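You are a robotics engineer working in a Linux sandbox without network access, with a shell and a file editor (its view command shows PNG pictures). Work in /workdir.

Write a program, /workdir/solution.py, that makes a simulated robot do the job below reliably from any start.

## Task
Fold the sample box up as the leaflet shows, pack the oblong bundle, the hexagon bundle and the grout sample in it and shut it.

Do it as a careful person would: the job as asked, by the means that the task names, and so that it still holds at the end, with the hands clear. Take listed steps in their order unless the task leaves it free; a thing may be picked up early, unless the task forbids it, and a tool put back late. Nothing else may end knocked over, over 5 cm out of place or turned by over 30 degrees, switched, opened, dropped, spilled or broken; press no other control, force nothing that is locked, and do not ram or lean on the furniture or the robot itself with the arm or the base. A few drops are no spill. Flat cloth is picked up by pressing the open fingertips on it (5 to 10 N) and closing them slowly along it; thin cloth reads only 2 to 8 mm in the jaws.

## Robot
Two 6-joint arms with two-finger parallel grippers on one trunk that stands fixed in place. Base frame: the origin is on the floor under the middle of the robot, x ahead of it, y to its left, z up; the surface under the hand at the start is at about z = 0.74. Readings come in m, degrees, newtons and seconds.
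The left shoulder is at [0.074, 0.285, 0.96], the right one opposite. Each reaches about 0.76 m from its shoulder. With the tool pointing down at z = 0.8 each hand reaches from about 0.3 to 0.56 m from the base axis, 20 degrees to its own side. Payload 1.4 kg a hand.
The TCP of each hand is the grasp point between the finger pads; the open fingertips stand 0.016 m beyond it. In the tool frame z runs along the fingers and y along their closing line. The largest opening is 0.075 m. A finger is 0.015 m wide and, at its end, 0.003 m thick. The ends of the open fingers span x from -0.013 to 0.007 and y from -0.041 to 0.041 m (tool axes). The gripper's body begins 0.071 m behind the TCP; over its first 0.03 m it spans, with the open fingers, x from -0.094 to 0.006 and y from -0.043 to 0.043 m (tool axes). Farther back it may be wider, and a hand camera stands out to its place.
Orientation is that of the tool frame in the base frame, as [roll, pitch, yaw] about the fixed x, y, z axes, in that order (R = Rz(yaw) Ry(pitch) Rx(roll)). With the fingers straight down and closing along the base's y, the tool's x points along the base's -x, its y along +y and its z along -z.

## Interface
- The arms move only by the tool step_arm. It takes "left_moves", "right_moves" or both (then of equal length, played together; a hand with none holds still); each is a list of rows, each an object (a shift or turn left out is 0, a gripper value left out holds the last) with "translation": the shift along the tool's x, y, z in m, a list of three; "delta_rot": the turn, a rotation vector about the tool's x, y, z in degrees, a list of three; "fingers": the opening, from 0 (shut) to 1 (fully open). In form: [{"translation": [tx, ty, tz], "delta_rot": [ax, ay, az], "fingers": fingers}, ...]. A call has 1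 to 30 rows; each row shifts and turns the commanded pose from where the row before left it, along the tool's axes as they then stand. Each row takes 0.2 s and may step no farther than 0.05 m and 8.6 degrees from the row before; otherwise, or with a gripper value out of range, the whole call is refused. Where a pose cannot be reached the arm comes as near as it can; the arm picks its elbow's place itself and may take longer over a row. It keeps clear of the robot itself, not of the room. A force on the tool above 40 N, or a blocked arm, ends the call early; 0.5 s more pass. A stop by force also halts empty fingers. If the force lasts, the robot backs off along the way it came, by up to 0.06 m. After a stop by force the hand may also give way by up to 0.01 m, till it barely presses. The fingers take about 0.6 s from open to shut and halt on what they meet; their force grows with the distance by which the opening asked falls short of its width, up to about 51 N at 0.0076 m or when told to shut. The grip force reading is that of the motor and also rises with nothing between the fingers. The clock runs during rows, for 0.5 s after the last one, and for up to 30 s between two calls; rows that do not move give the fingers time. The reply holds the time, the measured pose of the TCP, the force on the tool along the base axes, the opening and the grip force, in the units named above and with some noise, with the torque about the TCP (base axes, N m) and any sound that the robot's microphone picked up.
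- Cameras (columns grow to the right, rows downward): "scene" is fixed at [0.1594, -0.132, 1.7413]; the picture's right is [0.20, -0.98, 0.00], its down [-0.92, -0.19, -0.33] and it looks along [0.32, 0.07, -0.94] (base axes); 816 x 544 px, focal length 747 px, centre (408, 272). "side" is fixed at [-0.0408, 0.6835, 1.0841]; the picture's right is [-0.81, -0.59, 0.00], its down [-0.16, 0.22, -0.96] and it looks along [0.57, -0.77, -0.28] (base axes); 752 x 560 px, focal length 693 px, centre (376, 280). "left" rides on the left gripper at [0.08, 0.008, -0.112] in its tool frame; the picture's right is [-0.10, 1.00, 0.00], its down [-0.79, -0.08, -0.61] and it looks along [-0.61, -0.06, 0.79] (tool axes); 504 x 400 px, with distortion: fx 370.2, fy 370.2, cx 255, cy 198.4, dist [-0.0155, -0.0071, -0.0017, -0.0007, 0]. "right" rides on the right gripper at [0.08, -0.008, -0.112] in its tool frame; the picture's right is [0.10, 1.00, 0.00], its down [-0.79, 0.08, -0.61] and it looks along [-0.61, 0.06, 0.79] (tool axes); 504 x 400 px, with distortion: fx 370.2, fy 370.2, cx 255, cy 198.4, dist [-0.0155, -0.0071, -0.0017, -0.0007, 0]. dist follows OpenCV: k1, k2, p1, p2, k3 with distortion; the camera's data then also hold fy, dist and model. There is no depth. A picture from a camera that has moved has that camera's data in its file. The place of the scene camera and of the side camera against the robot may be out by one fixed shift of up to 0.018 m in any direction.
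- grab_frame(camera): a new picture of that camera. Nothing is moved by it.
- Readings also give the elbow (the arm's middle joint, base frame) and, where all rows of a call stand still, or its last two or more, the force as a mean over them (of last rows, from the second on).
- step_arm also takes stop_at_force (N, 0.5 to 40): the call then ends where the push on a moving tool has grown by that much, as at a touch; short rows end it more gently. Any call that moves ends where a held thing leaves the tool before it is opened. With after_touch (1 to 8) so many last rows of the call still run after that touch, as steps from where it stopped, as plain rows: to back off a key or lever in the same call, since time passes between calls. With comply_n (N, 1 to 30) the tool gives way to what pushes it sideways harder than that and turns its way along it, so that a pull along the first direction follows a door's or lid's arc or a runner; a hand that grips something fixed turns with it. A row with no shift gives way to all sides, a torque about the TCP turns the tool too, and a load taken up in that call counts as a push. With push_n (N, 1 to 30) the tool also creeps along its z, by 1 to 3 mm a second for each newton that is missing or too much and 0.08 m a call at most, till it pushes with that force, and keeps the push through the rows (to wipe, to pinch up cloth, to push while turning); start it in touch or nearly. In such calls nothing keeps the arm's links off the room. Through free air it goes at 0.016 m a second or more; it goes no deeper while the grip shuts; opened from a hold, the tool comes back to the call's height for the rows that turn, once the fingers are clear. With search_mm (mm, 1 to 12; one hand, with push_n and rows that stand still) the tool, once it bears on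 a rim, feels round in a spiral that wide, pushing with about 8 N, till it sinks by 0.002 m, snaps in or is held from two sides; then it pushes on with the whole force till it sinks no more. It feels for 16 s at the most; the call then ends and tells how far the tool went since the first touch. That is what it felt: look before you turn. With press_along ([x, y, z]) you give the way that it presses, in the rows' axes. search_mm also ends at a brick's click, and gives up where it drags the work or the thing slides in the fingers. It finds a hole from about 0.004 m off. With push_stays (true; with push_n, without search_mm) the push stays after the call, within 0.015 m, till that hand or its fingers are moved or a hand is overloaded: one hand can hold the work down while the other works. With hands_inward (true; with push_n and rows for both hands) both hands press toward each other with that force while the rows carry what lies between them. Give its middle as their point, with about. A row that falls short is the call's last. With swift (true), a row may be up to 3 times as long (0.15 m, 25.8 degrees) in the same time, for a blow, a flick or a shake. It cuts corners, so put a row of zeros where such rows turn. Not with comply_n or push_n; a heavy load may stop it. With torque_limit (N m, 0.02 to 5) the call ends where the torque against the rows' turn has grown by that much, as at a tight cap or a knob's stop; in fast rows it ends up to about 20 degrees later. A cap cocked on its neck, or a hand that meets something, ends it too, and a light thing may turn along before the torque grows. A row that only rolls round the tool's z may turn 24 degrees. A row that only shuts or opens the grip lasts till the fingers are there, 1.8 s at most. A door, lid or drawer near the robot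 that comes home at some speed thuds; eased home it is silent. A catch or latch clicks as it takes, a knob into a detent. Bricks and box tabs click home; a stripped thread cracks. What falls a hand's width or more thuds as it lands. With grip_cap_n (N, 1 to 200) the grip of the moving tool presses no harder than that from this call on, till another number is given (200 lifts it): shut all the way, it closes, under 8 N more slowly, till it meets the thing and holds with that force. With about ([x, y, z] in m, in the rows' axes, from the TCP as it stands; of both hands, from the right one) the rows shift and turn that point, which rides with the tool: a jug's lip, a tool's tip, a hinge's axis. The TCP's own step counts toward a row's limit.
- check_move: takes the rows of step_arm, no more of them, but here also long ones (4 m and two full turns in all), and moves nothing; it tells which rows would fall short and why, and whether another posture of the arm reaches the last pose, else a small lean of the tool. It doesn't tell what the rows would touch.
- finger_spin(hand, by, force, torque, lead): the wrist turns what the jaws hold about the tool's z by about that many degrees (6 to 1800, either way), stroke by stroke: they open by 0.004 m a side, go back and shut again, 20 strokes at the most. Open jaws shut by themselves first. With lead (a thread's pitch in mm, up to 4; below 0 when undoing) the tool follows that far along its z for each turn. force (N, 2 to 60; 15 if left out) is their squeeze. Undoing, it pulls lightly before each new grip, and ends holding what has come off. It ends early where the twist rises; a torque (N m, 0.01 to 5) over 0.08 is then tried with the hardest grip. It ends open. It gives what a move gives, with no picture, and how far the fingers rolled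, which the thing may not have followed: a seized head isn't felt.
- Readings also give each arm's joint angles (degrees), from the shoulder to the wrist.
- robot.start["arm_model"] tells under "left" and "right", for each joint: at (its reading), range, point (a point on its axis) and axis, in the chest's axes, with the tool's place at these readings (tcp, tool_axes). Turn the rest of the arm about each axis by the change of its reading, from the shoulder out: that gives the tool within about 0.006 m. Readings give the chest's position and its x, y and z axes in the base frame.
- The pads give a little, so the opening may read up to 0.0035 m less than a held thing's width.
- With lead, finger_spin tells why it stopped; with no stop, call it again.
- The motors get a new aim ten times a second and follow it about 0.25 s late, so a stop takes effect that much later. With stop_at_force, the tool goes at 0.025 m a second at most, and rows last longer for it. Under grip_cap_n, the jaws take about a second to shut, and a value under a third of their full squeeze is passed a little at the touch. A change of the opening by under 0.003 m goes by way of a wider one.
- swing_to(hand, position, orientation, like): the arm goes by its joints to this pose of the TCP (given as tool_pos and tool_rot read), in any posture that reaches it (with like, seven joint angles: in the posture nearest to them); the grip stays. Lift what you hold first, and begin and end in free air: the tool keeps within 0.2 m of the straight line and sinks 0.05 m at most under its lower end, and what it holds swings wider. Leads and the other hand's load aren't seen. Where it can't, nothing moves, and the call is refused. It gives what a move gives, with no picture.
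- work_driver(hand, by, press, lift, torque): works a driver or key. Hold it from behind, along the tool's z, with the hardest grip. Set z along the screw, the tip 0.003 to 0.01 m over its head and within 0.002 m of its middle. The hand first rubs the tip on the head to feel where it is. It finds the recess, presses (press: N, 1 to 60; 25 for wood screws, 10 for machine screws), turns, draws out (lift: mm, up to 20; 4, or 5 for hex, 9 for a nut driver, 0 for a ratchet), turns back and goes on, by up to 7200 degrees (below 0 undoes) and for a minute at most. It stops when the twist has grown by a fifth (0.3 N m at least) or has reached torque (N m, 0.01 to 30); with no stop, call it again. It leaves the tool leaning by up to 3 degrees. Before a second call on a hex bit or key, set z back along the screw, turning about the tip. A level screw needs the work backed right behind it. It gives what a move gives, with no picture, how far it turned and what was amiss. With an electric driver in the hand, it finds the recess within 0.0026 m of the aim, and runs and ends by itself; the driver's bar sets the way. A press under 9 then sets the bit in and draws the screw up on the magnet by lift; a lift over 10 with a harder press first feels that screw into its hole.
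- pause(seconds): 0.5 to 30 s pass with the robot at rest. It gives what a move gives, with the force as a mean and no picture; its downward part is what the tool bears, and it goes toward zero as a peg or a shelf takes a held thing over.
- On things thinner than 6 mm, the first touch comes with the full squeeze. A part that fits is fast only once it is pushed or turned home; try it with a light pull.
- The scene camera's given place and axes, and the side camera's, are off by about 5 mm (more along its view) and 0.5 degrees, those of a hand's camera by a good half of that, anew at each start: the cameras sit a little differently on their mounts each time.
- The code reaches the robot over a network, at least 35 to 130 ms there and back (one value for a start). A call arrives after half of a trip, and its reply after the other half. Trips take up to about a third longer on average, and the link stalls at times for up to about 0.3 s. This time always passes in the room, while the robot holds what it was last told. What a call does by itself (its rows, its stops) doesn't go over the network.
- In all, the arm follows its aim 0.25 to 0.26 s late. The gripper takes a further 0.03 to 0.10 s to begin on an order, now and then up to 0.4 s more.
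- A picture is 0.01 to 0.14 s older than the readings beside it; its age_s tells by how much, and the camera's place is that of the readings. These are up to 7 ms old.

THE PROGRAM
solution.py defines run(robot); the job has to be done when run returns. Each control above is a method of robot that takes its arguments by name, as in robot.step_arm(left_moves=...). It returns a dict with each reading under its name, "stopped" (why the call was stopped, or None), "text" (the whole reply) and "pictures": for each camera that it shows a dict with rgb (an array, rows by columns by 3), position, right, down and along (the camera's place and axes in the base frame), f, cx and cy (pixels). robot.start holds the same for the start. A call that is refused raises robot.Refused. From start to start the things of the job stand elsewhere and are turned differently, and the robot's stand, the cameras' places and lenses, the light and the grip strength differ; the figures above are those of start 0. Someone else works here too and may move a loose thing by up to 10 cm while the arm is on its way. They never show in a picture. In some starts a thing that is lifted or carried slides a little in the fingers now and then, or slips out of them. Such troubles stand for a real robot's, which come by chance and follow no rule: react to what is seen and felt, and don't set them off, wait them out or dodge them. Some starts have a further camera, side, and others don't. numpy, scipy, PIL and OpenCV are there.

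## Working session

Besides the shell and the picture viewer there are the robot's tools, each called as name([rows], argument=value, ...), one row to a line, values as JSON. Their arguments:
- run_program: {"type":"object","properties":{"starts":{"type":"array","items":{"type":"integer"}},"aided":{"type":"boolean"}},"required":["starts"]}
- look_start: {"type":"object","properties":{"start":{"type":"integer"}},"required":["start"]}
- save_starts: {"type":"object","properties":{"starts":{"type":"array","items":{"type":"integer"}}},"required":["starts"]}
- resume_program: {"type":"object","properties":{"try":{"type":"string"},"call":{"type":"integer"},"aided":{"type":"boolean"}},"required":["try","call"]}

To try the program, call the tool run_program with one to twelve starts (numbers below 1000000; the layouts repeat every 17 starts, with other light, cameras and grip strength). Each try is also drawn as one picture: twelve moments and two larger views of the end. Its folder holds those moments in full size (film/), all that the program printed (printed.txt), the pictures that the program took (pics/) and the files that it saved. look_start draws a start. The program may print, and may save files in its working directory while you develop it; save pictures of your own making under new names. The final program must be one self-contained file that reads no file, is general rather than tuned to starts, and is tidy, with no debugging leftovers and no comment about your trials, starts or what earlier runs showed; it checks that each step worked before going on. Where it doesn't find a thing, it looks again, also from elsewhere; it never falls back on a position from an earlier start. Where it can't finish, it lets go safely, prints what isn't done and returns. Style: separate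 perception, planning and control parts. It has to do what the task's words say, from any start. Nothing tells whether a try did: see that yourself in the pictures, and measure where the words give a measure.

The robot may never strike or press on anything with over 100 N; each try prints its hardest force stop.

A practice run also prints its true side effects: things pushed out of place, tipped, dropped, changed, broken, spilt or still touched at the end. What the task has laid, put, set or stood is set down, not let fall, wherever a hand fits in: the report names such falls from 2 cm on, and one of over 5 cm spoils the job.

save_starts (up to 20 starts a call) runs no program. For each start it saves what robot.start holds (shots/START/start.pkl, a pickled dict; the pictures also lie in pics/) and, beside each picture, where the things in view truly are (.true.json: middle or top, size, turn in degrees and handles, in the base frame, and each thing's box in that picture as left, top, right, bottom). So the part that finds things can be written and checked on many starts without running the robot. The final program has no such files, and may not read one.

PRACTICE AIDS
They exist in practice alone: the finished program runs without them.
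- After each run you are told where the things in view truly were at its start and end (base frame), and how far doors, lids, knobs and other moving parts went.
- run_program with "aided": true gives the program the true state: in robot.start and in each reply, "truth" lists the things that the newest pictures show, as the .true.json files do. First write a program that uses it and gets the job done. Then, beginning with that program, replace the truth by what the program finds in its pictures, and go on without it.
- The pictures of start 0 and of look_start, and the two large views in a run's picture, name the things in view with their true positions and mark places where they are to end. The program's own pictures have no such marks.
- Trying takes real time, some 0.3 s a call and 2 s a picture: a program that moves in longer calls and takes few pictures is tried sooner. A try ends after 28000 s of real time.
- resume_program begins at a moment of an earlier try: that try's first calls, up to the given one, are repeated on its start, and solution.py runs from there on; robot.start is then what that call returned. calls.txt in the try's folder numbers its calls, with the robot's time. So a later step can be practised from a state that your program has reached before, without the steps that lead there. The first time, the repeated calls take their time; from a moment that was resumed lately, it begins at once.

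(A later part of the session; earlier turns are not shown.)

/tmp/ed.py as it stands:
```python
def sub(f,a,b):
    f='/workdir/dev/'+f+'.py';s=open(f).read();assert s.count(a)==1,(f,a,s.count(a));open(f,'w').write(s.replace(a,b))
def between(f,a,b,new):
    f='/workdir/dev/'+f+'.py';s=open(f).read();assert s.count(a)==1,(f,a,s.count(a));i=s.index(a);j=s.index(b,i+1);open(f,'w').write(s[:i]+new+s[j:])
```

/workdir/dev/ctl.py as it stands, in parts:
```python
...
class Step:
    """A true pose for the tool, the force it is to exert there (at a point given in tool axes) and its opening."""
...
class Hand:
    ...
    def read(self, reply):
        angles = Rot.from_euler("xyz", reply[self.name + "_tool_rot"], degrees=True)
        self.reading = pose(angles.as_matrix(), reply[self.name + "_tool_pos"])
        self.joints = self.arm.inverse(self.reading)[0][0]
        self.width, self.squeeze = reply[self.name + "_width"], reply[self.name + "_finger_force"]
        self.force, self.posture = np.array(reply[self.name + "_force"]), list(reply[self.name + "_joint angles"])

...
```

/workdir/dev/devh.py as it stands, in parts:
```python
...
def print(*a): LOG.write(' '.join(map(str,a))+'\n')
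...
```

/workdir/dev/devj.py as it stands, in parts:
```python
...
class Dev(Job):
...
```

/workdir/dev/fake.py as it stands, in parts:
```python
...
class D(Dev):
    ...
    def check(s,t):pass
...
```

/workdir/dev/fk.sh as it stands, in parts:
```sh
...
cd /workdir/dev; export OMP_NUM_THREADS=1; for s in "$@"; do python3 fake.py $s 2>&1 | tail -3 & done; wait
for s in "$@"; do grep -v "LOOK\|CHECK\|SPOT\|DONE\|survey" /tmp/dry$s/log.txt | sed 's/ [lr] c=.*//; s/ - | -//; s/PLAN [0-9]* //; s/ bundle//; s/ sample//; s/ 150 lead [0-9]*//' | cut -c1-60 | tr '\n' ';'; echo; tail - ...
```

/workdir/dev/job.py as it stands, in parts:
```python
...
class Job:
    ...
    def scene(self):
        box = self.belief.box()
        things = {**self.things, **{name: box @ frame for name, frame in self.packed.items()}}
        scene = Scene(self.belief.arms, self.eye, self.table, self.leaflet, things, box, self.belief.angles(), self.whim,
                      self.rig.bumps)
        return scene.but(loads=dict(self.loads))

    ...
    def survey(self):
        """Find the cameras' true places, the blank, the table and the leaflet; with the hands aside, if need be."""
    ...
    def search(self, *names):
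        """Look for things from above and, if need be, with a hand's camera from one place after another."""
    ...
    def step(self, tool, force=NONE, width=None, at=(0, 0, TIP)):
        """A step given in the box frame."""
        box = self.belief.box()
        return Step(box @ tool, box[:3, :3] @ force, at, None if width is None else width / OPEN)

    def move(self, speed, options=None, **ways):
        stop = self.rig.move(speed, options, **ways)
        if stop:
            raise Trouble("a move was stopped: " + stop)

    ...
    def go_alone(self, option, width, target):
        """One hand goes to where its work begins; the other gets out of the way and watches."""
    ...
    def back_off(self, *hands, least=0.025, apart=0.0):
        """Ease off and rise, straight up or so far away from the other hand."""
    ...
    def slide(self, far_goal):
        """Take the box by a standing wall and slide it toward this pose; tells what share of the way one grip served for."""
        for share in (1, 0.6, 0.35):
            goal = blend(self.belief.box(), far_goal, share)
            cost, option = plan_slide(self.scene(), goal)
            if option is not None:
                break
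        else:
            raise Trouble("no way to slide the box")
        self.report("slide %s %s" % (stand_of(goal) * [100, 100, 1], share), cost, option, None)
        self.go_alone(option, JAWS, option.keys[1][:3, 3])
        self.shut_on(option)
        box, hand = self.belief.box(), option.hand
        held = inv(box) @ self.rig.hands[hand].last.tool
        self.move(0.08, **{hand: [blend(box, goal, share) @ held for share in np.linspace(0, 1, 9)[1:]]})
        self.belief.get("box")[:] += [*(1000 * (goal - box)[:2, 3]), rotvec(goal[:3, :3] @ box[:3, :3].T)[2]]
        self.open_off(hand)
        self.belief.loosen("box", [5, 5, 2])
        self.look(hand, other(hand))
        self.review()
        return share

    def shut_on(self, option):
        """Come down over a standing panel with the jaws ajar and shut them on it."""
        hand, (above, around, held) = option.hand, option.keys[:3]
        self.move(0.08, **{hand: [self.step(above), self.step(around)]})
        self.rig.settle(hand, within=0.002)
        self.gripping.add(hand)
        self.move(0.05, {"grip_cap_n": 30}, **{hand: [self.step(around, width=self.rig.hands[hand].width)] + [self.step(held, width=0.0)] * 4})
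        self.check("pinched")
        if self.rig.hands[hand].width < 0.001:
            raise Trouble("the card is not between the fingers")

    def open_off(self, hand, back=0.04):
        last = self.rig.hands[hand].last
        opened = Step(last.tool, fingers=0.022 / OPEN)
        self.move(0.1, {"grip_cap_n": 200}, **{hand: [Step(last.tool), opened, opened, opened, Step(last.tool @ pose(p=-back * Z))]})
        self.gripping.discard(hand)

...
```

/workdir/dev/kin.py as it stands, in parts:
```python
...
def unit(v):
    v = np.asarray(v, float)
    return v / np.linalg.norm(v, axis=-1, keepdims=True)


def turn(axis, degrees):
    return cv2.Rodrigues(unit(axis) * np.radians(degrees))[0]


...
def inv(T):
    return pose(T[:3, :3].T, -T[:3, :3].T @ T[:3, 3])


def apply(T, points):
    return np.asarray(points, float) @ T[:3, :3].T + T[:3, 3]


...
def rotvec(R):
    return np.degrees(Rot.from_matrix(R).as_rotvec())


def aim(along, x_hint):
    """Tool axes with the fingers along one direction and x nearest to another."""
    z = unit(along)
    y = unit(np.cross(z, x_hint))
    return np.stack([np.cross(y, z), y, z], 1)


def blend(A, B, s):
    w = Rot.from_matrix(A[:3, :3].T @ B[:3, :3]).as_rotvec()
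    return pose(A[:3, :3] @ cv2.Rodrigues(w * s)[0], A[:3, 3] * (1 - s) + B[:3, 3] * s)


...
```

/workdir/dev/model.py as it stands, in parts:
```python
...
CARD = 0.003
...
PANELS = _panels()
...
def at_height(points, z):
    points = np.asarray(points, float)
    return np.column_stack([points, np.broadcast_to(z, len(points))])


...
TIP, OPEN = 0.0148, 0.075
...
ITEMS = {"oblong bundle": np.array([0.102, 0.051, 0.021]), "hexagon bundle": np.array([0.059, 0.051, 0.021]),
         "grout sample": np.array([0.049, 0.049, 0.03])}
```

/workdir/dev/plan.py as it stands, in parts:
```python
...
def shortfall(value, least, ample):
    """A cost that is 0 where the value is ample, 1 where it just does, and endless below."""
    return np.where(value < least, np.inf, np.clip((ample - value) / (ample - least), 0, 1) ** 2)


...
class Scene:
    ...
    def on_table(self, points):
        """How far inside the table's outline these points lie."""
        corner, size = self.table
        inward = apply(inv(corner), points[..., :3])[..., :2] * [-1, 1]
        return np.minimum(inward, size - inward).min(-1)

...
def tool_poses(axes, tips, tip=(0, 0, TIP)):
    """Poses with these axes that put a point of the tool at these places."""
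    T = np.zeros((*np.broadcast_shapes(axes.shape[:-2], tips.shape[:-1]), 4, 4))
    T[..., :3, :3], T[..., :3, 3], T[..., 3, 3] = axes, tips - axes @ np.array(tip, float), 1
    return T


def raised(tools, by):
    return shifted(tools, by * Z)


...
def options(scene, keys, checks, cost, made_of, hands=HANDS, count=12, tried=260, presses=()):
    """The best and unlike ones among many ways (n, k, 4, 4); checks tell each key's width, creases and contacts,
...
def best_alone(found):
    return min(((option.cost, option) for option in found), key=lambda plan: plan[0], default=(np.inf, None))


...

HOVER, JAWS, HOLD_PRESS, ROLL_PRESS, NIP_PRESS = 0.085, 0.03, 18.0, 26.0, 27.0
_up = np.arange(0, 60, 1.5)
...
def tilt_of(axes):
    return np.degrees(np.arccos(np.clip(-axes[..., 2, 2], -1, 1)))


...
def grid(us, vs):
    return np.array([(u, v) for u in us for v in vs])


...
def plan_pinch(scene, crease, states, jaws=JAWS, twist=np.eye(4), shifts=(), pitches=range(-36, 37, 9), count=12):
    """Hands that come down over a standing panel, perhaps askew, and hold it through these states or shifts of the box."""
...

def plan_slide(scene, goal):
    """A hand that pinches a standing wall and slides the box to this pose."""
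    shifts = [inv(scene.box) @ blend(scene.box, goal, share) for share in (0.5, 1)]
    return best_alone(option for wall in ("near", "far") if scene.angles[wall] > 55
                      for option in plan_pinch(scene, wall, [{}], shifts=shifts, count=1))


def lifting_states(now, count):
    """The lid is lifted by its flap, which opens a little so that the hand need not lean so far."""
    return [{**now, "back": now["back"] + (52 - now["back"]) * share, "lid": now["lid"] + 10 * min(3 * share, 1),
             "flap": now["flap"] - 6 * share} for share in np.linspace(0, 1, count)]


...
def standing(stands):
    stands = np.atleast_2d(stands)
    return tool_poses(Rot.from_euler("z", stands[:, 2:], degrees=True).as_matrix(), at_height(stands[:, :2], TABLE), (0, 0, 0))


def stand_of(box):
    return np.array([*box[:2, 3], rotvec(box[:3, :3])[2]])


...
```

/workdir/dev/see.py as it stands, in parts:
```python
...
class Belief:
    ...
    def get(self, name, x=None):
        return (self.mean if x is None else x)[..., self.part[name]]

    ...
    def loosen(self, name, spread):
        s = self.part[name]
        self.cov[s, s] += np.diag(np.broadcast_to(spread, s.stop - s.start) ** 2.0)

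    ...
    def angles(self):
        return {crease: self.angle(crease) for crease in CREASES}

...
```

View /tmp/m.png

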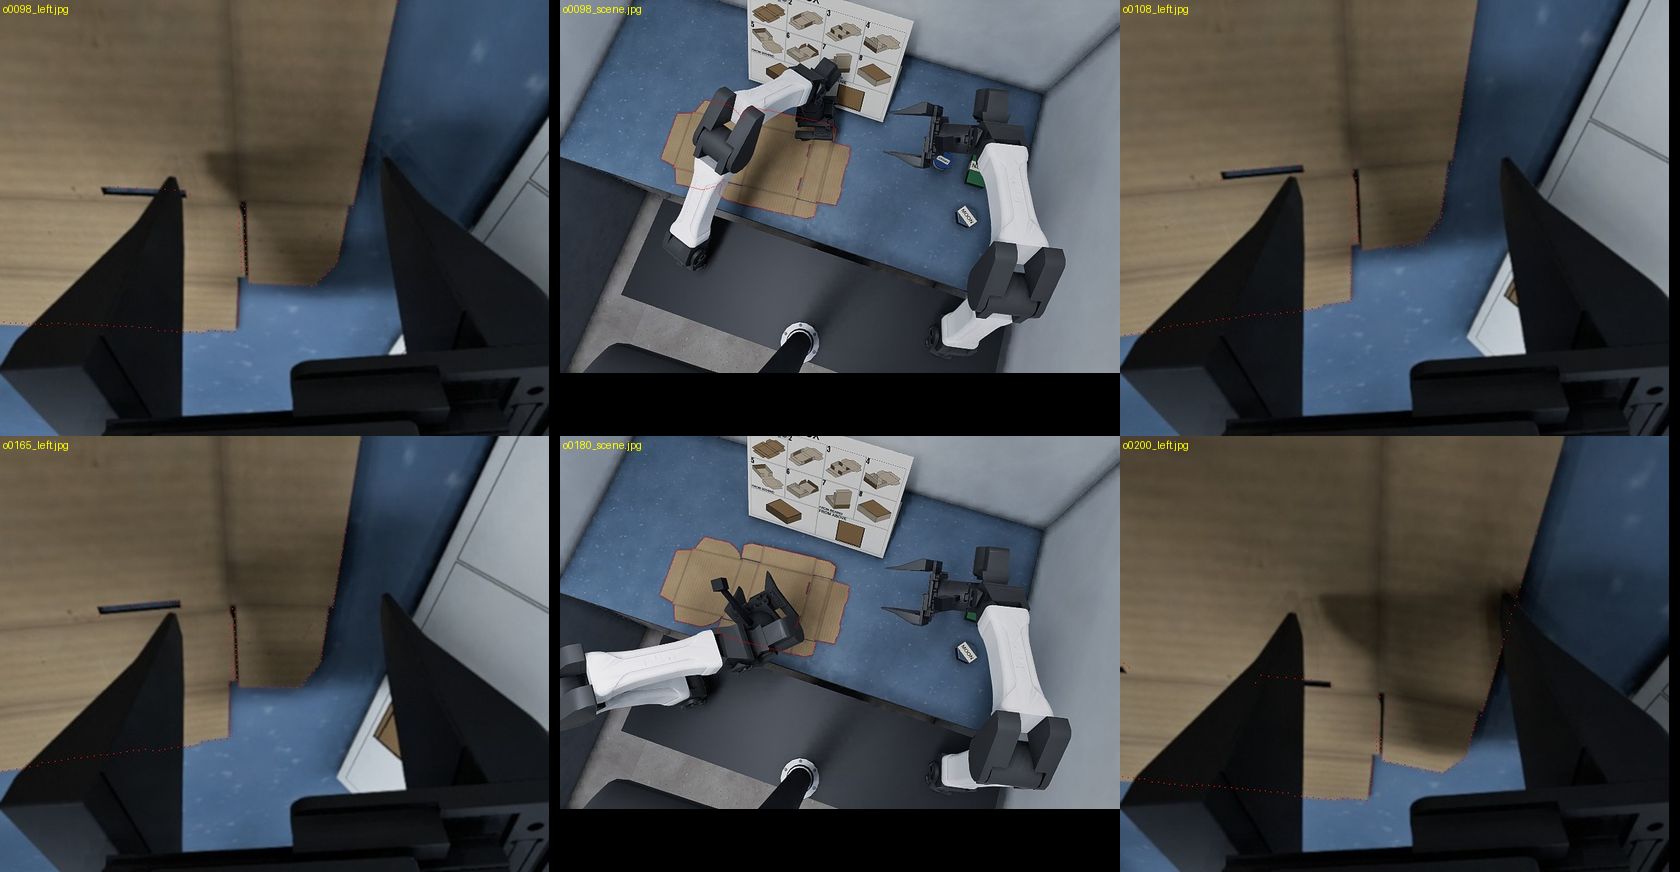

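```bash
cd /workdir; for d in runs/04[2-5]_start*; do s=${d##*start}; echo -n "$((s%17)) ${d#runs/} "; grep -E '^PLAN [0-9]+ (lift (near|far)|near |far |slide)|^DONE the (near|far) side' $d/log.txt | head -7 | sed -E 's/PLAN [0-9]+ //; s/ [lr] c=.*//; s/DONE the (near|far) side.*/|/; s/slide \[[^]]*\] /S/' | tr '\n' ';'; echo; done | sort -n | cut -c1-170; cat dev/devj.py dev/mk.sh
```

```text
0 045_start51 lift near 27 0.05;near 1.07;|;S1 0.00;lift far 27 0.47;far 1.12;|;
1 045_start35 lift near 27 0.50;near 2.46;|;S1 0.00;lift far 27 1.01;far 1.83;|;
2 042_start2 lift near 0.14;lift near 0.26;lift near 0.20;near 1.54;|;S1 0.00;lift far 0.52;
2 045_start19 lift near 27 0.11;near 1.74;near 1.87;|;S1 0.00;lift far 27 0.48;far 1.23;
3 045_start54 lift near 27 0.05;near 3.84;|;S1 0.00;lift far 27 0.10;far 1.64;|;
4 042_start4 lift far 1.77;lift far 1.90;lift far 1.89;lift far 1.83;far 2.70;lift far 1.85;lift far 2.08;
4 045_start21 lift far 22 1.92;far 2.25;|;S1 0.00;lift near 27 0.06;near 1.61;|;
5 042_start5 lift near 0.05;near 0.62;|;lift far 0.07;far 1.62;|;S1 0.00;
5 045_start56 lift near 27 0.05;near 0.62;|;lift far 27 0.07;far 1.64;|;S1 0.00;
6 042_start6 lift near 0.05;near 2.33;|;S1 0.00;lift far 0.48;far 1.43;|;
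7 042_start7 lift near 0.13;near 2.90;|;S1 0.00;lift far 0.85;far 1.13;|;
7 045_start24 lift near 27 0.10;near 3.40;|;S1 0.00;lift far 27 0.93;far 1.79;|;
8 045_start25 lift near 27 0.05;near 0.76;|;lift far 27 0.49;far 1.22;|;near front ear 150 lead 0 1.15;
9 042_start9 lift near 0.05;near 2.26;|;S1 0.00;lift far 0.46;far 1.44;|;
9 045_start26 lift near 27 0.05;near 2.11;|;S1 0.00;lift far 27 0.48;far 1.41;|;
10 042_start10 
10 045_start27 lift far 22 1.98;lift far 22 2.28;lift far 22 2.11;lift far 22 2.34;lift far 22 2.25;lift far 22 1.99;lift far 22 2.33;
12 042_start12 lift near 0.05;near 1.83;|;S1 0.00;lift far 0.93;far 1.91;|;
13 042_start13 lift near 0.05;near 1.49;|;S1 0.00;lift far 0.98;far 1.59;|;
14 042_start14 lift far 0.82;far 1.14;|;S1 0.00;lift near 0.05;near 1.26;|;
15 042_start15 lift far 1.38;far 1.38;|;S1 0.02;lift near 0.05;near 0.93;|;
15 045_start32 lift far 27 1.03;lift far 27 0.94;far 1.51;|;S1 0.02;lift near 27 0.05;near 1.20;
16 042_start16 lift near 0.05;near 0.81;|;S1 0.00;lift far 0.37;far 2.07;|;
16 045_start33 lift near 27 0.05;near 0.81;|;S1 0.00;lift far 27 0.33;far 2.06;|;

def say(o):
    if o is None: return '-'
    R=o.keys[1][:3,:3];return f"{o.hand[0]} c={o.cost:.2f} at={np.round(np.array(o.made_of[1] if isinstance(o.made_of,tuple) else o.made_of)*1000)} tilt={tilt_of(R):.0f} az={np.degrees(np.arctan2(-R[1,2],-R[0,2])):.0f} x={np.degrees(np.arctan2(R[1,0],R[0,0])):.0f}"
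import os,glob
class Dev(Job):
    def __init__(s,robot):
        spy=Spy(robot);Job.__init__(s,spy);s.spy=spy;s.seen=[];s.T={}
    def view(s,*a):
        v=Job.view(s,*a);s.seen.append(v);s.T.update(s.spy.fresh);return v
    def look(s,*c):
        s.seen,s.T,before=[],{},(s.belief.mean.copy(),s.belief.cov.copy());Job.look(s,*c);record(s.rig,s.seen,before,s.T)
    def trace_thing(s,v,n,q,F):
        t=s.spy.fresh.get(n);print('  SPOT',v.name,n[0],'%.2f'%q,(1000*F[:2,3]).round(),t and ((1000*(F[:2,3]-t['centre'][:2])).round(),round(wrap(2*(rotvec(F[:3,:3])[2]-t['yaw']))/2)))
    quiet=('down','nipped','held','outside')
    def check(s,tag):
        if tag in s.quiet: return
        T={}
        if s.spy.start.get('truth') and tag in('tucked','closed','squeezed','pressed','over'):
            for h in HANDS: s.rig.view(h);T.update(s.spy.fresh)
        print('  CHECK',s.spy.n,tag,' '.join(f"{short(k)}={t['now']:.0f}" for k,t in sorted(T.items()) if k in CREASES and abs(t['now']-s.belief.angle(k))>2),s.rig.clicks,*(f'{h[0]}: w={1000*s.rig.hands[h].width:.1f} miss={(1000*s.belief.box()[:3,:3].T@s.rig.miss(h)).round()}' for h in HANDS if s.rig.hands[h].last and s.rig.tool(h)[2,3]<TABLE+.1))
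    watch=()
    def trace(s,goal,end,lag,step,h):
        if not s.watch: return
        R=s.belief.box()[:3,:3].T;n=s.spy.n;T={}
        for c in (h,other(h)):
            if all(k in T for k in s.watch): break
            s.rig.view(c);T.update(s.spy.fresh)
        I=lambda v:' '.join('%.0f'%x for x in v)
        print(f'   {n} {goal*1000:.0f}/{end*1000:.0f} at',I(1000*apply(inv(s.belief.box())@s.rig.tool(h),step.at)),'FF',R@step.force,'miss',I(1000*R@s.rig.miss(h,step.at)),'w%.0f'%(1000*s.rig.hands[h].width),'|',I(T.get(k,{}).get('now',np.nan) for k in s.watch))
    def tuck(s):
        s.watch=('flap','lid','back') if s.spy.start.get('truth') else ()
        try: Job.tuck(s)
        finally: s.watch=()
    def report(s,c,cost,w,h): print('PLAN',s.spy.n,c,'%.2f'%cost,say(w),'|',say(h))
    def ensure(s,what,*a,**k):
        try: Job.ensure(s,what,*a,**k)
        finally: print('DONE',what,s.spy.n,'t=%d'%s.spy.r['time_s'],'cpu=%d'%time.process_time())
def run(robot):
    j=Dev(robot)
    try: j.do_all()
    except Failure as e: print('FAILURE',e)
#!/bin/bash
cd /workdir/dev; cat kin.py model.py shape.py see.py track.py place.py plan.py ctl.py job.py devh.py devj.py "$@" > ../solution.py; python3 -m py_compile ../solution.py
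```

```bash
cd /workdir; cat /tmp/ed.py; cat > /tmp/e1.py <<'EOF'
exec(open('/tmp/ed.py').read())
between('plan','def plan_slide(scene, goal):','def lifting_states','''def standing_walls(angles):
    return [wall for wall in ("near", "far") if angles[wall] > 55]


def draggers(scene, shifts):
    """Open hands that press both fingertips on the flat blank and drag it through these shifts."""
    level = np.array([turn(Z, yaw) @ aim(-Z, X) @ turn(Y, pitch) for yaw in range(0, 360, 15) for pitch in range(-24, 25, 8)])
    spots = at_height(grid((-0.025, 0, 0.025), (-0.035, 0, 0.035)), CARD)
    axes, tips = np.repeat(level, len(spots), 0), np.tile(spots, (len(level), 1))
    down = tool_poses(axes, tips + 0.0062 * np.abs(axes[:, 2:, 0]) * Z)
    keys = np.stack([raised(down, HOVER), down] + [shift @ down for shift in shifts], 1)
    borne = np.min([scene.on_table(apply(scene.box @ shift, tips)) for shift in [np.eye(4), *shifts]], 0)
    cost = (tilt_of(axes) / 45) ** 2 + shortfall(borne, 0.05, 0.07) - 4 * tips[:, 1]
    checks = [(OPEN, None, ())] + [(OPEN, None, ("table", *PANELS))] * (1 + len(shifts))
    return options(scene, keys, checks, cost, tips, count=1, presses=[(1, DRAG_PRESS), (-1, DRAG_PRESS)])


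def plan_slide(scene, goal):
    """A hand that slides the box to this pose, by a standing wall if it has one."""
    shifts, walls = [inv(scene.box) @ blend(scene.box, goal, share) for share in (0.5, 1)], standing_walls(scene.angles)
    if not walls:
        return best_alone(draggers(scene, shifts))
    return best_alone(option for wall in walls for option in plan_pinch(scene, wall, [{}], shifts=shifts, count=1))


''')
sub('plan','HOVER, JAWS, HOLD_PRESS, ROLL_PRESS, NIP_PRESS = 0.085, 0.03, 18.0, 26.0, 27.0','HOVER, JAWS = 0.085, 0.03\nDRAG_PRESS, HOLD_PRESS, ROLL_PRESS, NIP_PRESS = 14.0, 18.0, 26.0, 27.0')
between('job','''        self.go_alone(option, JAWS, option.keys[1][:3, 3])
        self.shut_on(option)
        box, hand''','''        self.belief.loosen("box", [5, 5, 2])''','''        box, hand, pinched = self.belief.box(), option.hand, standing_walls(self.belief.angles())
        self.go_alone(option, JAWS if pinched else OPEN, option.keys[1][:3, 3])
        if pinched:
            self.shut_on(option)
            self.tow(hand, goal)
            self.open_off(hand)
        else:
            self.press_on(option, DRAG_PRESS)
            self.tow(hand, goal, DRAG_PRESS)
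            self.back_off(hand, least=0.06)
            self.belief.loosen("box", [15, 15, 6])
''')
sub('job','''    def shut_on(self, option):''','''    def tow(self, hand, goal, press=0.0):
        """Take the box along to this pose with the hand that holds it or presses on it."""
        box = self.belief.box()
        held = inv(box) @ self.rig.hands[hand].last.tool
        force = press * (0.55 * unit((goal @ held - box @ held)[:3, 3] + 1e-9) - Z)
        self.move(0.06 if press else 0.08, **{hand: [Step(blend(box, goal, share) @ held, force) for share in np.linspace(0, 1, 9)]})
        self.check("towed")
        self.belief.get("box")[:] += [*(1000 * (goal - box)[:2, 3]), rotvec(goal[:3, :3] @ box[:3, :3].T)[2]]

    def press_on(self, option, press):
        hand, down = option.hand, option.keys[1]
        self.move(0.12, **{hand: self.step(raised(down, 0.012))})
        self.move(0.04, **{hand: [self.step(raised(down, -0.003)), self.step(down, -press * Z)]})

    def shut_on(self, option):''')
sub('job','''        box, hand, pinched = self.belief.box(), option.hand,''','''        hand, pinched = option.hand,''')
EOF
python3 /tmp/e1.py; cat > /tmp/x1.py <<'EOF'
def run(robot):
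    j=Dev(robot)
    j.survey()
    goal=standing(stand_of(j.belief.box())+[0.02,-0.09,10])[0]
    j.search(*ITEMS)
    j.slide(goal); print('at',stand_of(j.belief.box()),'goal',stand_of(goal))
    goal=standing(stand_of(j.belief.box())+[0.0,0.07,-20])[0]
    j.slide(goal); print('at',stand_of(j.belief.box()),'goal',stand_of(goal))
EOF
dev/mk.sh /tmp/x1.py; sed -n '/def slide/,/def shut_on/p' dev/job.py
```

```text
def sub(f,a,b):
    f='/workdir/dev/'+f+'.py';s=open(f).read();assert s.count(a)==1,(f,a,s.count(a));open(f,'w').write(s.replace(a,b))
def between(f,a,b,new):
    f='/workdir/dev/'+f+'.py';s=open(f).read();assert s.count(a)==1,(f,a,s.count(a));i=s.index(a);j=s.index(b,i+1);open(f,'w').write(s[:i]+new+s[j:])
    def slide(self, far_goal):
        """Take the box by a standing wall and slide it toward this pose; tells what share of the way one grip served for."""
        for share in (1, 0.6, 0.35):
            goal = blend(self.belief.box(), far_goal, share)
            cost, option = plan_slide(self.scene(), goal)
            if option is not None:
                break
        else:
            raise Trouble("no way to slide the box")
        self.report("slide %s %s" % (stand_of(goal) * [100, 100, 1], share), cost, option, None)
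        hand, pinched = option.hand, standing_walls(self.belief.angles())
        self.go_alone(option, JAWS if pinched else OPEN, option.keys[1][:3, 3])
        if pinched:
            self.shut_on(option)
            self.tow(hand, goal)
            self.open_off(hand)
        else:
            self.press_on(option, DRAG_PRESS)
            self.tow(hand, goal, DRAG_PRESS)
            self.back_off(hand, least=0.06)
            self.belief.loosen("box", [15, 15, 6])
        self.belief.loosen("box", [5, 5, 2])
        self.look(hand, other(hand))
        self.review()
        return share

    def tow(self, hand, goal, press=0.0):
        """Take the box along to this pose with the hand that holds it or presses on it."""
        box = self.belief.box()
        held = inv(box) @ self.rig.hands[hand].last.tool
        force = press * (0.55 * unit((goal @ held - box @ held)[:3, 3] + 1e-9) - Z)
        self.move(0.06 if press else 0.08, **{hand: [Step(blend(box, goal, share) @ held, force) for share in np.linspace(0, 1, 9)]})
        self.check("towed")
        self.belief.get("box")[:] += [*(1000 * (goal - box)[:2, 3]), rotvec(goal[:3, :3] @ box[:3, :3].T)[2]]

    def press_on(self, option, press):
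        hand, down = option.hand, option.keys[1]
        self.move(0.12, **{hand: self.step(raised(down, 0.012))})
        self.move(0.04, **{hand: [self.step(raised(down, -0.003)), self.step(down, -press * Z)]})

    def shut_on(self, option):
```

run_program(starts=[27,21], aided=true)

```text
start 27: the program ran to its end; ended at 50 s after 30 calls; force stops 0; side effects: none; picture: runs/046_start27/film.png
truly, at the start (base frame, m): sample box middle [0.37, 0.226, 0.741], turned 5.0 degrees; oblong bundle middle [0.485, -0.237, 0.75], turned 25.0 degrees; sample box inside top [0.369, 0.227, 0.743], turned 5.0 degrees; hexagon bundle middle [0.308, -0.148, 0.75], turned 164.0 degrees; grout sample middle [0.247, 0.006, 0.755], turned 98.0 degrees; sample box front wall middle [0.378, 0.119, 0.741], turned to -0.0 degrees (shut 90.0, open 0.0); sample box wall top middle [0.381, 0.09, 0.741], turned to -0.0 degrees (shut 90.0, open 0.0); sample box left side middle [0.253, 0.216, 0.741], turned to 0.0 degrees (shut 90.0, open 0.0); sample box left front ear middle [0.262, 0.109, 0.741], turned to -0.0 degrees (shut 90.0, open 0.0); sample box inner wall middle [0.383, 0.062, 0.741], turned to -0.0 degrees (shut 90.0, open 0.0); sample box right side middle [0.486, 0.235, 0.741], turned to 0.0 degrees (shut 90.0, open 0.0); sample box back wall middle [0.361, 0.333, 0.741], turned to -0.0 degrees (shut 90.0, open 0.0); sample box right front ear middle [0.495, 0.128, 0.741], turned to -0.0 degrees (shut 90.0, open 0.0); sample box left back ear middle [0.244, 0.322, 0.741], turned to 0.0 degrees (shut 90.0, open 0.0); sample box right back ear middle [0.477, 0.342, 0.741], turned to 0.0 degrees (shut 90.0, open 0.0); sample box lid middle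 [0.352, 0.434, 0.741], turned to 0.0 degrees (shut 90.0, open 0.0)
truly, at the end (base frame, m): sample box middle [0.389, 0.213, 0.741], turned 8.0 degrees; oblong bundle middle [0.485, -0.237, 0.75], turned 25.0 degrees; sample box inside top [0.389, 0.215, 0.743], turned 8.0 degrees; hexagon bundle middle [0.308, -0.148, 0.75], turned 164.0 degrees; grout sample middle [0.247, 0.006, 0.755], turned 97.0 degrees; sample box back wall middle [0.374, 0.319, 0.742], turned to 0.0 degrees (shut 90.0, open 0.0); sample box left back ear middle [0.258, 0.303, 0.742], turned to 0.2 degrees (shut 90.0, open 0.0); sample box left side middle [0.273, 0.197, 0.742], turned to 0.2 degrees (shut 90.0, open 0.0); sample box right back ear middle [0.49, 0.335, 0.742], turned to 0.2 degrees (shut 90.0, open 0.0); sample box right side middle [0.505, 0.229, 0.742], turned to 0.3 degrees (shut 90.0, open 0.0); sample box lid middle [0.36, 0.42, 0.742], turned to -0.0 degrees (shut 90.0, open 0.0); sample box front wall middle [0.404, 0.107, 0.742], turned to 0.1 degrees (shut 90.0, open 0.0); sample box left lid wing middle [0.254, 0.409, 0.742], turned to 0.1 degrees (shut 90.0, open 0.0); sample box left front ear middle [0.288, 0.09, 0.742], turned to 0.3 degrees (shut 90.0, open 0.0); sample box wall top middle [0.408, 0.078, 0.742], turned to -0.0 degrees (shut 90.0, open 0.0); sample box right lid wing middle [0.465, 0.438, 0.742], turned to 0.1 degrees (shut 90.0, open 0.0)
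truly, parts that move: sample box front wall turns from 90 (shut) to 0 (open) degrees: -0 at the start, -0 to 0.1 on the way, 0.1 at the end; sample box wall top turns from 90 (shut) to 0 (open) degrees: -0 at the start, -0 to -0 on the way, -0 at the end; sample box left side turns from 90 (shut) to 0 (open) degrees: 0 at the start, 0 to 0.2 on the way, 0.2 at the end; sample box left front ear turns from 90 (shut) to 0 (open) degrees: -0 at the start, -0 to 0.3 on the way, 0.3 at the end; sample box inner wall turns from 90 (shut) to 0 (open) degrees: -0 at the start, -0 to -0 on the way, -0 at the end; sample box right side turns from 90 (shut) to 0 (open) degrees: 0 at the start, 0 to 0.3 on the way, 0.3 at the end; sample box back wall turns from 90 (shut) to 0 (open) degrees: -0 at the start, -0 to -0 on the way, 0 at the end; sample box right front ear turns from 90 (shut) to 0 (open) degrees: -0 at the start, -0 to 0.3 on the way, 0.3 at the end

start 21: the program ran to its end; ended at 36 s after 26 calls; force stops 0; side effects: none; picture: runs/046_start21/film.png
truly, at the start (base frame, m): sample box middle [0.311, 0.165, 0.741], turned -18.0 degrees; oblong bundle middle [0.37, -0.219, 0.75], turned 160.0 degrees; sample box inside top [0.311, 0.166, 0.743], turned -18.0 degrees; hexagon bundle middle [0.319, -0.109, 0.75], turned 167.0 degrees; grout sample middle [0.614, -0.173, 0.755], turned 133.0 degrees; sample box front wall middle [0.279, 0.062, 0.741], turned to -0.0 degrees (shut 90.0, open 0.0); sample box wall top middle [0.27, 0.035, 0.741], turned to -0.0 degrees (shut 90.0, open 0.0); sample box right front ear middle [0.39, 0.027, 0.741], turned to -0.0 degrees (shut 90.0, open 0.0); sample box right side middle [0.423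, 0.129, 0.741], turned to 0.0 degrees (shut 90.0, open 0.0); sample box inner wall middle [0.261, 0.008, 0.741], turned to -0.0 degrees (shut 90.0, open 0.0); sample box left front ear middle [0.167, 0.097, 0.741], turned to -0.0 degrees (shut 90.0, open 0.0); sample box left side middle [0.199, 0.2, 0.741], turned to 0.0 degrees (shut 90.0, open 0.0); sample box back wall middle [0.343, 0.267, 0.741], turned to -0.0 degrees (shut 90.0, open 0.0); sample box right back ear middle [0.455, 0.231, 0.741], turned to 0.0 degrees (shut 90.0, open 0.0); sample box left back ear middle [0.231, 0.302, 0.741], turned to 0.0 degrees (shut 90.0, open 0.0); leaflet middle [0.615, 0.106, 0.873], turned -85.0 degrees
truly, at the end (base frame, m): sample box middle [0.345, 0.152, 0.741], turned -10.0 degrees; oblong bundle middle [0.37, -0.219, 0.75], turned 160.0 degrees; sample box inside top [0.345, 0.154, 0.743], turned -10.0 degrees; hexagon bundle middle [0.318, -0.126, 0.75], turned 164.0 degrees; grout sample middle [0.614, -0.173, 0.755], turned 133.0 degrees; sample box back wall middle [0.363, 0.258, 0.742], turned to 0.0 degrees (shut 90.0, open 0.0); sample box left back ear middle [0.248, 0.278, 0.742], turned to 0.3 degrees (shut 90.0, open 0.0); sample box left side middle [0.229, 0.173, 0.742], turned to 0.3 degrees (shut 90.0, open 0.0); sample box right back ear middle [0.478, 0.237, 0.742], turned to 0.4 degrees (shut 90.0, open 0.0); sample box right side middle [0.46, 0.132, 0.742], turned to 0.5 degrees (shut 90.0, open 0.0); sample box lid middle [0.381, 0.358, 0.742], turned to -0.0 degrees (shut 90.0, open 0.0); sample box front wall middle [0.326, 0.047, 0.742], turned to 0.1 degrees (shut 90.0, open 0.0); sample box left lid wing middle [0.276, 0.38, 0.742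], turned to 0.0 degrees (shut 90.0, open 0.0); sample box left front ear middle [0.211, 0.067, 0.742], turned to 0.3 degrees (shut 90.0, open 0.0); sample box wall top middle [0.321, 0.018, 0.742], turned to 0.1 degrees (shut 90.0, open 0.0); sample box right lid wing middle [0.487, 0.343, 0.742], turned to 0.1 degrees (shut 90.0, open 0.0)
truly, parts that move: sample box front wall turns from 90 (shut) to 0 (open) degrees: -0 at the start, -0 to 0.2 on the way, 0.1 at the end; sample box wall top turns from 90 (shut) to 0 (open) degrees: -0 at the start, -0 to 0.1 on the way, 0.1 at the end; sample box right front ear turns from 90 (shut) to 0 (open) degrees: -0 at the start, -0 to 0.3 on the way, 0.3 at the end; sample box right side turns from 90 (shut) to 0 (open) degrees: 0 at the start, 0 to 0.5 on the way, 0.5 at the end; sample box inner wall turns from 90 (shut) to 0 (open) degrees: -0 at the start, -0 to 0.1 on the way, 0.1 at the end; sample box left front ear turns from 90 (shut) to 0 (open) degrees: -0 at the start, -0 to 0.3 on the way, 0.3 at the end; sample box left side turns from 90 (shut) to 0 (open) degrees: 0 at the start, 0 to 0.3 on the way, 0.3 at the end; sample box back wall turns from 90 (shut) to 0 (open) degrees: -0 at the start, -0 to 0.1 on the way, 0 at the end
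```

```bash
cd /workdir; cat runs/046_start27/log.txt runs/046_start21/log.txt | grep -v SPOT | cut -c1-200
```

```text
PLAN 0 survey 0.58 [79.72425155663514, 102.74118997846796, 66.36306968335504] 0.00 - | -
PLAN 6 slide [40.  13.3 14.9] 1 -0.14 l c=-0.14 at=[-25.  35.   3.] tilt=0 az=-180 x=75 | -
11 LOOK rls 26-0 65-1 113-4  box 9 -3 0 
  CHECK 14 towed  0 l: w=75.0 miss=[3. 6. 1.]
18 LOOK lrs 74-1 34-0 97-6  box 9 -1 -1 
at [ 0.4  0.1 11.5] goal [ 0.4  0.1 14.9]
PLAN 18 slide [39.3 21.8 -8.5] 1 -0.14 l c=-0.14 at=[-25.  35.   3.] tilt=0 az=-180 x=90 | -
23 LOOK rls 100-3 84-1 92-4  box 8 1 -1 
  CHECK 26 towed  0 l: w=74.9 miss=[ -0. -13.  -0.]
30 LOOK lrs 48-0 94-0 100-1  box 8 1 0 
at [0.4 0.2 7.6] goal [ 0.4  0.2 -8.5]
PLAN 0 survey 0.88 [139.34779066381387, 67.71096543148676, 41.20712472844055] 0.00 - | -
PLAN 2 slide [33.7  7.5 -7.6] 1 -0.14 l c=-0.14 at=[ 0. 35.  3.] tilt=0 az=-180 x=75 | -
7 LOOK rls 85-1 46-1 122-1  box 1 0 0 
  CHECK 10 towed  0 l: w=74.8 miss=[-1.  4.  1.]
14 LOOK lrs 55-5 79-1 122-0  box 1 0 0 
at [ 0.3  0.1 -9.7] goal [ 0.3  0.1 -7.6]
PLAN 14 slide [ 33.5  16.  -29.7] 1 -0.14 l c=-0.14 at=[-25.  35.   3.] tilt=0 az=-180 x=90 | -
19 LOOK rls 77-0 72-1 120-0  box 2 0 0 
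  CHECK 22 towed  0 l: w=75.0 miss=[  1. -12.   1.]
26 LOOK lrs 60-4 103-0 141-0  box 2 2 0 
at [  0.3   0.2 -10.1] goal [  0.3   0.2 -29.7]
```

```bash
cd /workdir; sed -n '/^LATCHED/,/^def bearing/p' dev/plan.py; for d in runs/04[0-5]_start*; do echo -n "${d#runs/} "; grep -E 'PLAN [0-9]+ roll|CHECK [0-9]+ (borne|squeezed|closed)' $d/log.txt | sed -E 's/PLAN [0-9]+ roll ([0-9.inf]+) . c=[0-9.]+ at=([-0-9.]+).*/R\1@\2/; s/ *CHECK [0-9]+ (.)[a-z]+ .*[ ]([0-9]+) [lr]: w=.* [lr]: w.*/\1\2/' | cut -c1-22 | tr '\n' ' '; echo; done | grep R | cut -c1-150
```

```text
LATCHED = {"front": 89.5, "top": 89, "inner": 90}
ROLL_LEAN, ROLL_REACH, RAIL = 22, 0.03, np.array([-0.09, 0, -0.07])
PRESSING = ((65, 14, 12), (80, 18, 13), (90, 22, 14), (90, 45, 15), (90, 68, 17))
# The creases' angles, the hand's lean, the slack of its outer finger, and how far the inner one has slid on.
TUCKING = (((89, 85, 20), 22, 0.014, 0), ((89, 85, 36), 22, 0.006, 0.15), ((89, 84, 50), 20, 0.001, 0.37),
           ((90, 83, 62), 14, 0, 0.63), ((90, 82, 74), 8, 0, 0.85), ((90, 81, 88), 2, 0, 1), ((90, 80, 98), 0, 0, 1))


def roll_stations(level, place, start):
    """Stations (poses, opening, force, creases): the leading fingertip presses the inner wall over the ears, close to
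    its crease so that the top strip bends first, then slides down it while the other finger backs the front wall."""
    fold, first, tucking = FOLDS["front"], [start[name] for name in CHAIN], []
    curled, upright = start["inner"] > 45, level @ turn(Y, -20)
    for angles, lean, slack, slid in TUCKING:
        state, reach = {**start, **dict(zip(CHAIN, angles))}, ROLL_REACH + slid * (0.038 - ROLL_REACH)
        frames, closing, slope = panel_frames(state), turn(X, lean) @ Y, np.radians(sum(angles) - 180)
        tips = apply(frames["inner"], [0, INNER_V - reach, 0] + np.outer(place, X))
        from_knee, normal = tips[0] - apply(frames["front"], [0, TOP_V, 0]), frames["front"][:3, 2]
        width = max(from_knee @ closing, from_knee @ normal / (closing @ normal)) + slack * (not curled)
        force = np.array([0, 2.5 - 2 * slid, -0.22 / reach * (np.cos(slope) + 0.5 * np.sin(slope))])
        axes = upright @ turn(Y, 14 * slid)
        tucking.append((straddling(axes, fold.outward, tips, -lean, width), width, force, state))
    leaning, width, leading = turn(X, ROLL_LEAN) @ upright, OPEN if curled else tucking[0][1], []
    aside = np.sign(leaning[:, 1:2, 1]) * leaning[:, :, 1] * width / 2
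    if curled:
        for share in np.linspace(0, 1, 5):
            state = {**start, "front": start["front"] + share * (90 - start["front"])}
            frame = panel_frames(state)["front"]
            tips = apply(frame, [0, TOP_V + 0.012, 0] + np.outer(place, X))
            tips[:, 1] = np.minimum(tips[:, 1], apply(frame, [0, TOP_V, 0])[1] + 0.002)
            leading.append((tool_poses(leaning, tips + aside), width, 4.5 * share * Y, state))
        over = straddling(upright, fold.outward, tips + 0.05 * turn(X, 38) @ Y, -38, 0.05)
        return leading + [(over, 0.05, 4.5 * Y, state)] + [station for station in tucking if sum(station[3][name] for name in CHAIN) > 100 + sum(first[1:])]
    for angles in (first, *(angles for angles in PRESSING if sum(angles) > sum(first) + 6)):
        state = {**start, **dict(zip(CHAIN, angles))}
        force = (fold.normal(state) - 0.2 * Z + 0.15 * Y) * np.clip((sum(angles) - sum(first)) / 12, 0, 0.2 / (ROLL_REACH + 0.007))
        force *= np.clip((sum(angles) - 60) / 85, 0.45, 1)
        tips = fold.on_face(leaning, state, place, INNER_V - INNER_END - ROLL_REACH)
        leading.append((tool_poses(leaning, tips - aside), width, force, state))
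    return leading + tucking


def bearing(level, place):
040_start0 R1.00@-40.0 c0 b0 s0 b0 s0 R1.99@-40.0 c0 b0 s0 b0 s0 R1.91@-28.0 c0 b0 s0 
040_start1 R0.76@-40.0 c0 b0 s0 b2 s2 
040_start11 R0.69@-40.0 c0 b0 s0 b0 s0 b2 s2 
040_start7 R0.98@-40.0 c0 b0 s0 b0 s0 R2.22@-40.0 c0 b0 s0 b0 s0 R2.01@-28.0 c0 b0 s0 b0 s0 
040_start8 R0.75@-40.0 c0 b2 s2 
041_start0 R0.84@-40.0 c0 b0 s0 b0 s0 b2 
041_start1 R0.77@-40.0 c0 b0 s0 b0 s0 b2 
041_start11 R0.88@-40.0 c0 b0 s0 b2 
041_start3 R1.23@-40.0 c0 b0 s0 b2 
041_start7 R1.06@-40.0 c0 b0 s0 b2 
041_start8 R0.74@-40.0 c0 b0 s0 b2 
041_start9 R1.00@-40.0 c0 b0 s0 s0 b0 s0 b2 
042_start12 R0.66@-40.0 c0 b0 s0 b2 
042_start13 R0.76@-40.0 c0 b0 s0 b2 
042_start14 R0.93@-40.0 c0 b0 s0 b2 
042_start15 R0.68@-40.0 R1.38@-40.0 c0 b0 s0 b2 
042_start16 R0.66@-40.0 c0 b0 s0 b0 s0 b2 
042_start2 R1.07@-40.0 c0 b0 s0 b2 
042_start5 R2.31@-28.0 c0 b0 s0 b2 
042_start6 R0.97@-40.0 c0 b0 s0 b0 s0 b2 
042_start7 R0.71@-40.0 c0 b0 s0 b0 s0 b2 
042_start9 R0.78@-40.0 c0 b2 
045_start19 R1.19@-40.0 c0 b0 s0 b2 
045_start21 R0.82@-40.0 c0 b0 s0 b2 
045_start24 R1.11@-40.0 c0 b0 s0 b2 
045_start25 R0.76@-40.0 c0 b0 s0 b0 s0 b2 
045_start26 R0.87@-40.0 c0 b0 s0 b2 
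045_start32 R1.04@-40.0 c0 b0 s0 b0 s0 b2 PLAN 620 roll inf - |  PLAN 631 roll inf - |  PLAN 637 roll inf - |  PLAN 643 roll inf - |  
045_start33 R1.34@-40.0 c0 b0 s0 b0 s0 b2 
045_start35 R0.72@-40.0 c0 b0 s0 b0 s0 b2 
045_start51 R0.82@-40.0 c0 b0 s0 b2 
045_start54 R1.07@-40.0 c0 b0 s0 b0 s0 b2 
045_start56 R1.16@-15.0 c0 b0 s0 b0 s0 b0 s0 b0 s0 b0 s0 b0 s0 R2.27@-15.0 c0 b0 s0 b0 s0 b0 s0 b0 s0 b0 s0 b0 s0 R2.17@-15.0 R3.00@-28.0 c0 b0 s0 b0 
```

```bash
cd /workdir; awk '/PLAN [0-9]+ roll/{p=1} p' runs/045_start32/log.txt | head -32 | cut -c1-200; awk '/PLAN [0-9]+ roll/{p=1} p' runs/045_start56/log.txt | grep -v SPOT | sed -n '1,200p' | grep -E 'PLAN|LOOK|closed|>>' | head -40 | cut -c1-180
```

```text
PLAN 560 roll 1.04 r c=0.35 at=-40.0 tilt=22 az=-87 x=-180 | l c=0.65 at=[-20.  55.   3.] tilt=0 az=-180 x=-150
565 LOOK rls 64-0 74-1 122-1  box -3 3 1 
  CHECK 593 tucked front=90 inner=133 nfe=90 top=20 0 l: w=0.1 miss=[ 4. -1.  1.] r: w=25.5 miss=[ 0. -0. -2.]
  CHECK 596 closed ffe=90 front=91 inner=125 nfe=90 top=49 0 l: w=0.1 miss=[ 5. -0.  1.] r: w=12.1 miss=[ 1. -1. -3.]
  >> 598 ['stopped in row 5 (right hand): the held thing left the tool; the commanded pose is now the measured one']
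  CHECK 599 borne  0 l: w=0.1 miss=[ 3. -2.  1.] r: w=11.6 miss=[  3.   2. -10.]
  CHECK 602 squeezed ffe=90 front=90 inner=121 nfe=90 top=58 0 l: w=0.1 miss=[ 3. -2.  1.] r: w=8.5 miss=[  3.   3. -10.]
  CHECK 603 borne  0 l: w=0.1 miss=[ 3. -2.  1.] r: w=10.0 miss=[ 5.  4. -6.]
  CHECK 606 squeezed front=90 inner=109 nfe=90 top=71 0 l: w=0.1 miss=[ 3. -2.  1.] r: w=8.4 miss=[ 5.  4. -7.]
  >> 607 ['heard: click, click']
  CHECK 607 borne  2 l: w=0.1 miss=[ 3. -2.  1.] r: w=10.8 miss=[ 5.  3. -4.]
615 LOOK lrs 122-0 96-0 111-0  box -3 4 1 front=88/89 top=79/86~7 inner=90/93
620 LOOK lrs 163-0 55-0 124-0  box -2 3 1 top=74/86 inner=90/93
PLAN 620 roll inf - | -
the inner wall: no way to reach the front wall
626 LOOK lrs 160-0 38-0 116-0  box -2 4 1 front=90/89 top=68/86~5 inner=96/93 near=90/89 nfe=87/90 nbe=87/88 far=90/89 ffe=88/90 fbe=88/88
631 LOOK lrs 148-0 83-0 117-0  box -2 4 1 top=69/86 inner=96/93
PLAN 631 roll inf - | -
the inner wall: no way to reach the front wall
637 LOOK lrs 143-1 66-0 116-0  box -2 3 1 front=90/89 top=59/86 inner=104/93 near=89/89 nfe=87/90 nbe=87/88 far=90/89 ffe=88/90 fbe=87/88
PLAN 637 roll inf - | -
the inner wall: no way to reach the front wall
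643 LOOK lrs 143-0 63-0 118-0  box -2 3 1 front=90/89 top=60/86 inner=104/93 near=90/89 nfe=87/90 nbe=88/88 far=90/89 ffe=88/90 fbe=87/88
PLAN 643 roll inf - | -
the inner wall: no way to reach the front wall
649 LOOK lrs 141-0 65-0 118-0  box -2 3 1 front=90/89 top=60/86 inner=104/93 near=90/89 nfe=88/90 nbe=88/88 far=90/89 ffe=88/90 fbe=88/88
DONE the inner wall 649 t=938 cpu=230
FAILURE the inner wall
PLAN 485 roll 1.16 r c=0.86 at=-15.0 tilt=22 az=-87 x=-180 | l c=0.18 at=[ 0. 55.  3.] tilt=12 az=-150 x=-150
490 LOOK rls 43-14 90-0 106-5 * box 0 3 0 nfe=82/88
  >> 517 ['stopped in row 1 (right hand): the held thing left the tool; the commanded pose is now the measured one']
  >> 518 ['stopped in row 2 (right hand): the held thing left the tool; the commanded pose is now the measured one']
  CHECK 528 closed far=87 ffe=90 front=90 inner=123 nfe=90 top=53 0 l: w=0.0 miss=[1. 1. 3.] r: w=11.0 miss=[ 2. -2.  5.]
561 LOOK lrs 136-0 60-10 134-0  box 0 3 1 front=50/52 top=33/32 inner=72/74 nfe=82/88 ffe=78/85
PLAN 562 roll 2.27 r c=1.02 at=-15.0 tilt=22 az=-87 x=-180 | l c=0.81 at=[ 0. 55.  3.] tilt=24 az=90 x=-125
567 LOOK rls 70-7 57-0 86-5  box 0 3 1 nfe=82/88 ffe=78/85
  CHECK 592 closed ffe=90 front=90 inner=122 nfe=90 top=53 0 l: w=0.1 miss=[ 2. -4.  3.] r: w=11.6 miss=[ 2.  1. -2.]
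625 LOOK lrs 129-0 57-11 142-1  box 0 3 0 front=50/52 top=34/32 inner=71/74 nfe=82/88 ffe=78/85
PLAN 626 roll 2.17 r c=1.04 at=-15.0 tilt=22 az=-87 x=-180 | l c=0.64 at=[-20.  55.   3.] tilt=0 az=-180 x=-150
631 LOOK rls 71-7 71-0 97-1  box 0 3 0 nfe=82/88 ffe=78/85
  >> 639 ['right hand out of reach, approached as far as the arm can: row 1 (row 1: the arm would meet the other arm; short by 0.005 m and 0.0 degrees)']
647 LOOK lrs 87-3 63-16 149-5  box 0 3 1 front=50/52 top=31/32 inner=79/73 near=89/91 nfe=82/88 nbe=89/88 far=88/86 ffe=78/85 fbe=88/89
PLAN 648 roll 3.00 r c=0.91 at=-28.0 tilt=22 az=-87 x=-180 | l c=1.42 at=[ 0. 55.  3.] tilt=24 az=180 x=-145
653 LOOK rls 83-7 97-6 100-1  box 0 3 1 inner=79/73 nfe=82/88 ffe=78/85
  CHECK 678 closed ffe=90 front=90 inner=122 nfe=90 top=54 0 l: w=0.2 miss=[ 4. -2.  3.] r: w=11.2 miss=[-1. -1.  0.]
711 LOOK lrs 111-0 81-14 117-1  box 0 2 0 front=89/90 top=79/71 inner=83/108 nfe=82/90 ffe=84/90
PLAN 711 roll inf - | -
717 LOOK lrs 93-0 92-10 106-1  box -1 2 0 front=90/90 top=73/71 inner=91/108 near=90/90 nfe=83/90 nbe=88/88 far=90/88 ffe=85/90 fbe=88/88
```

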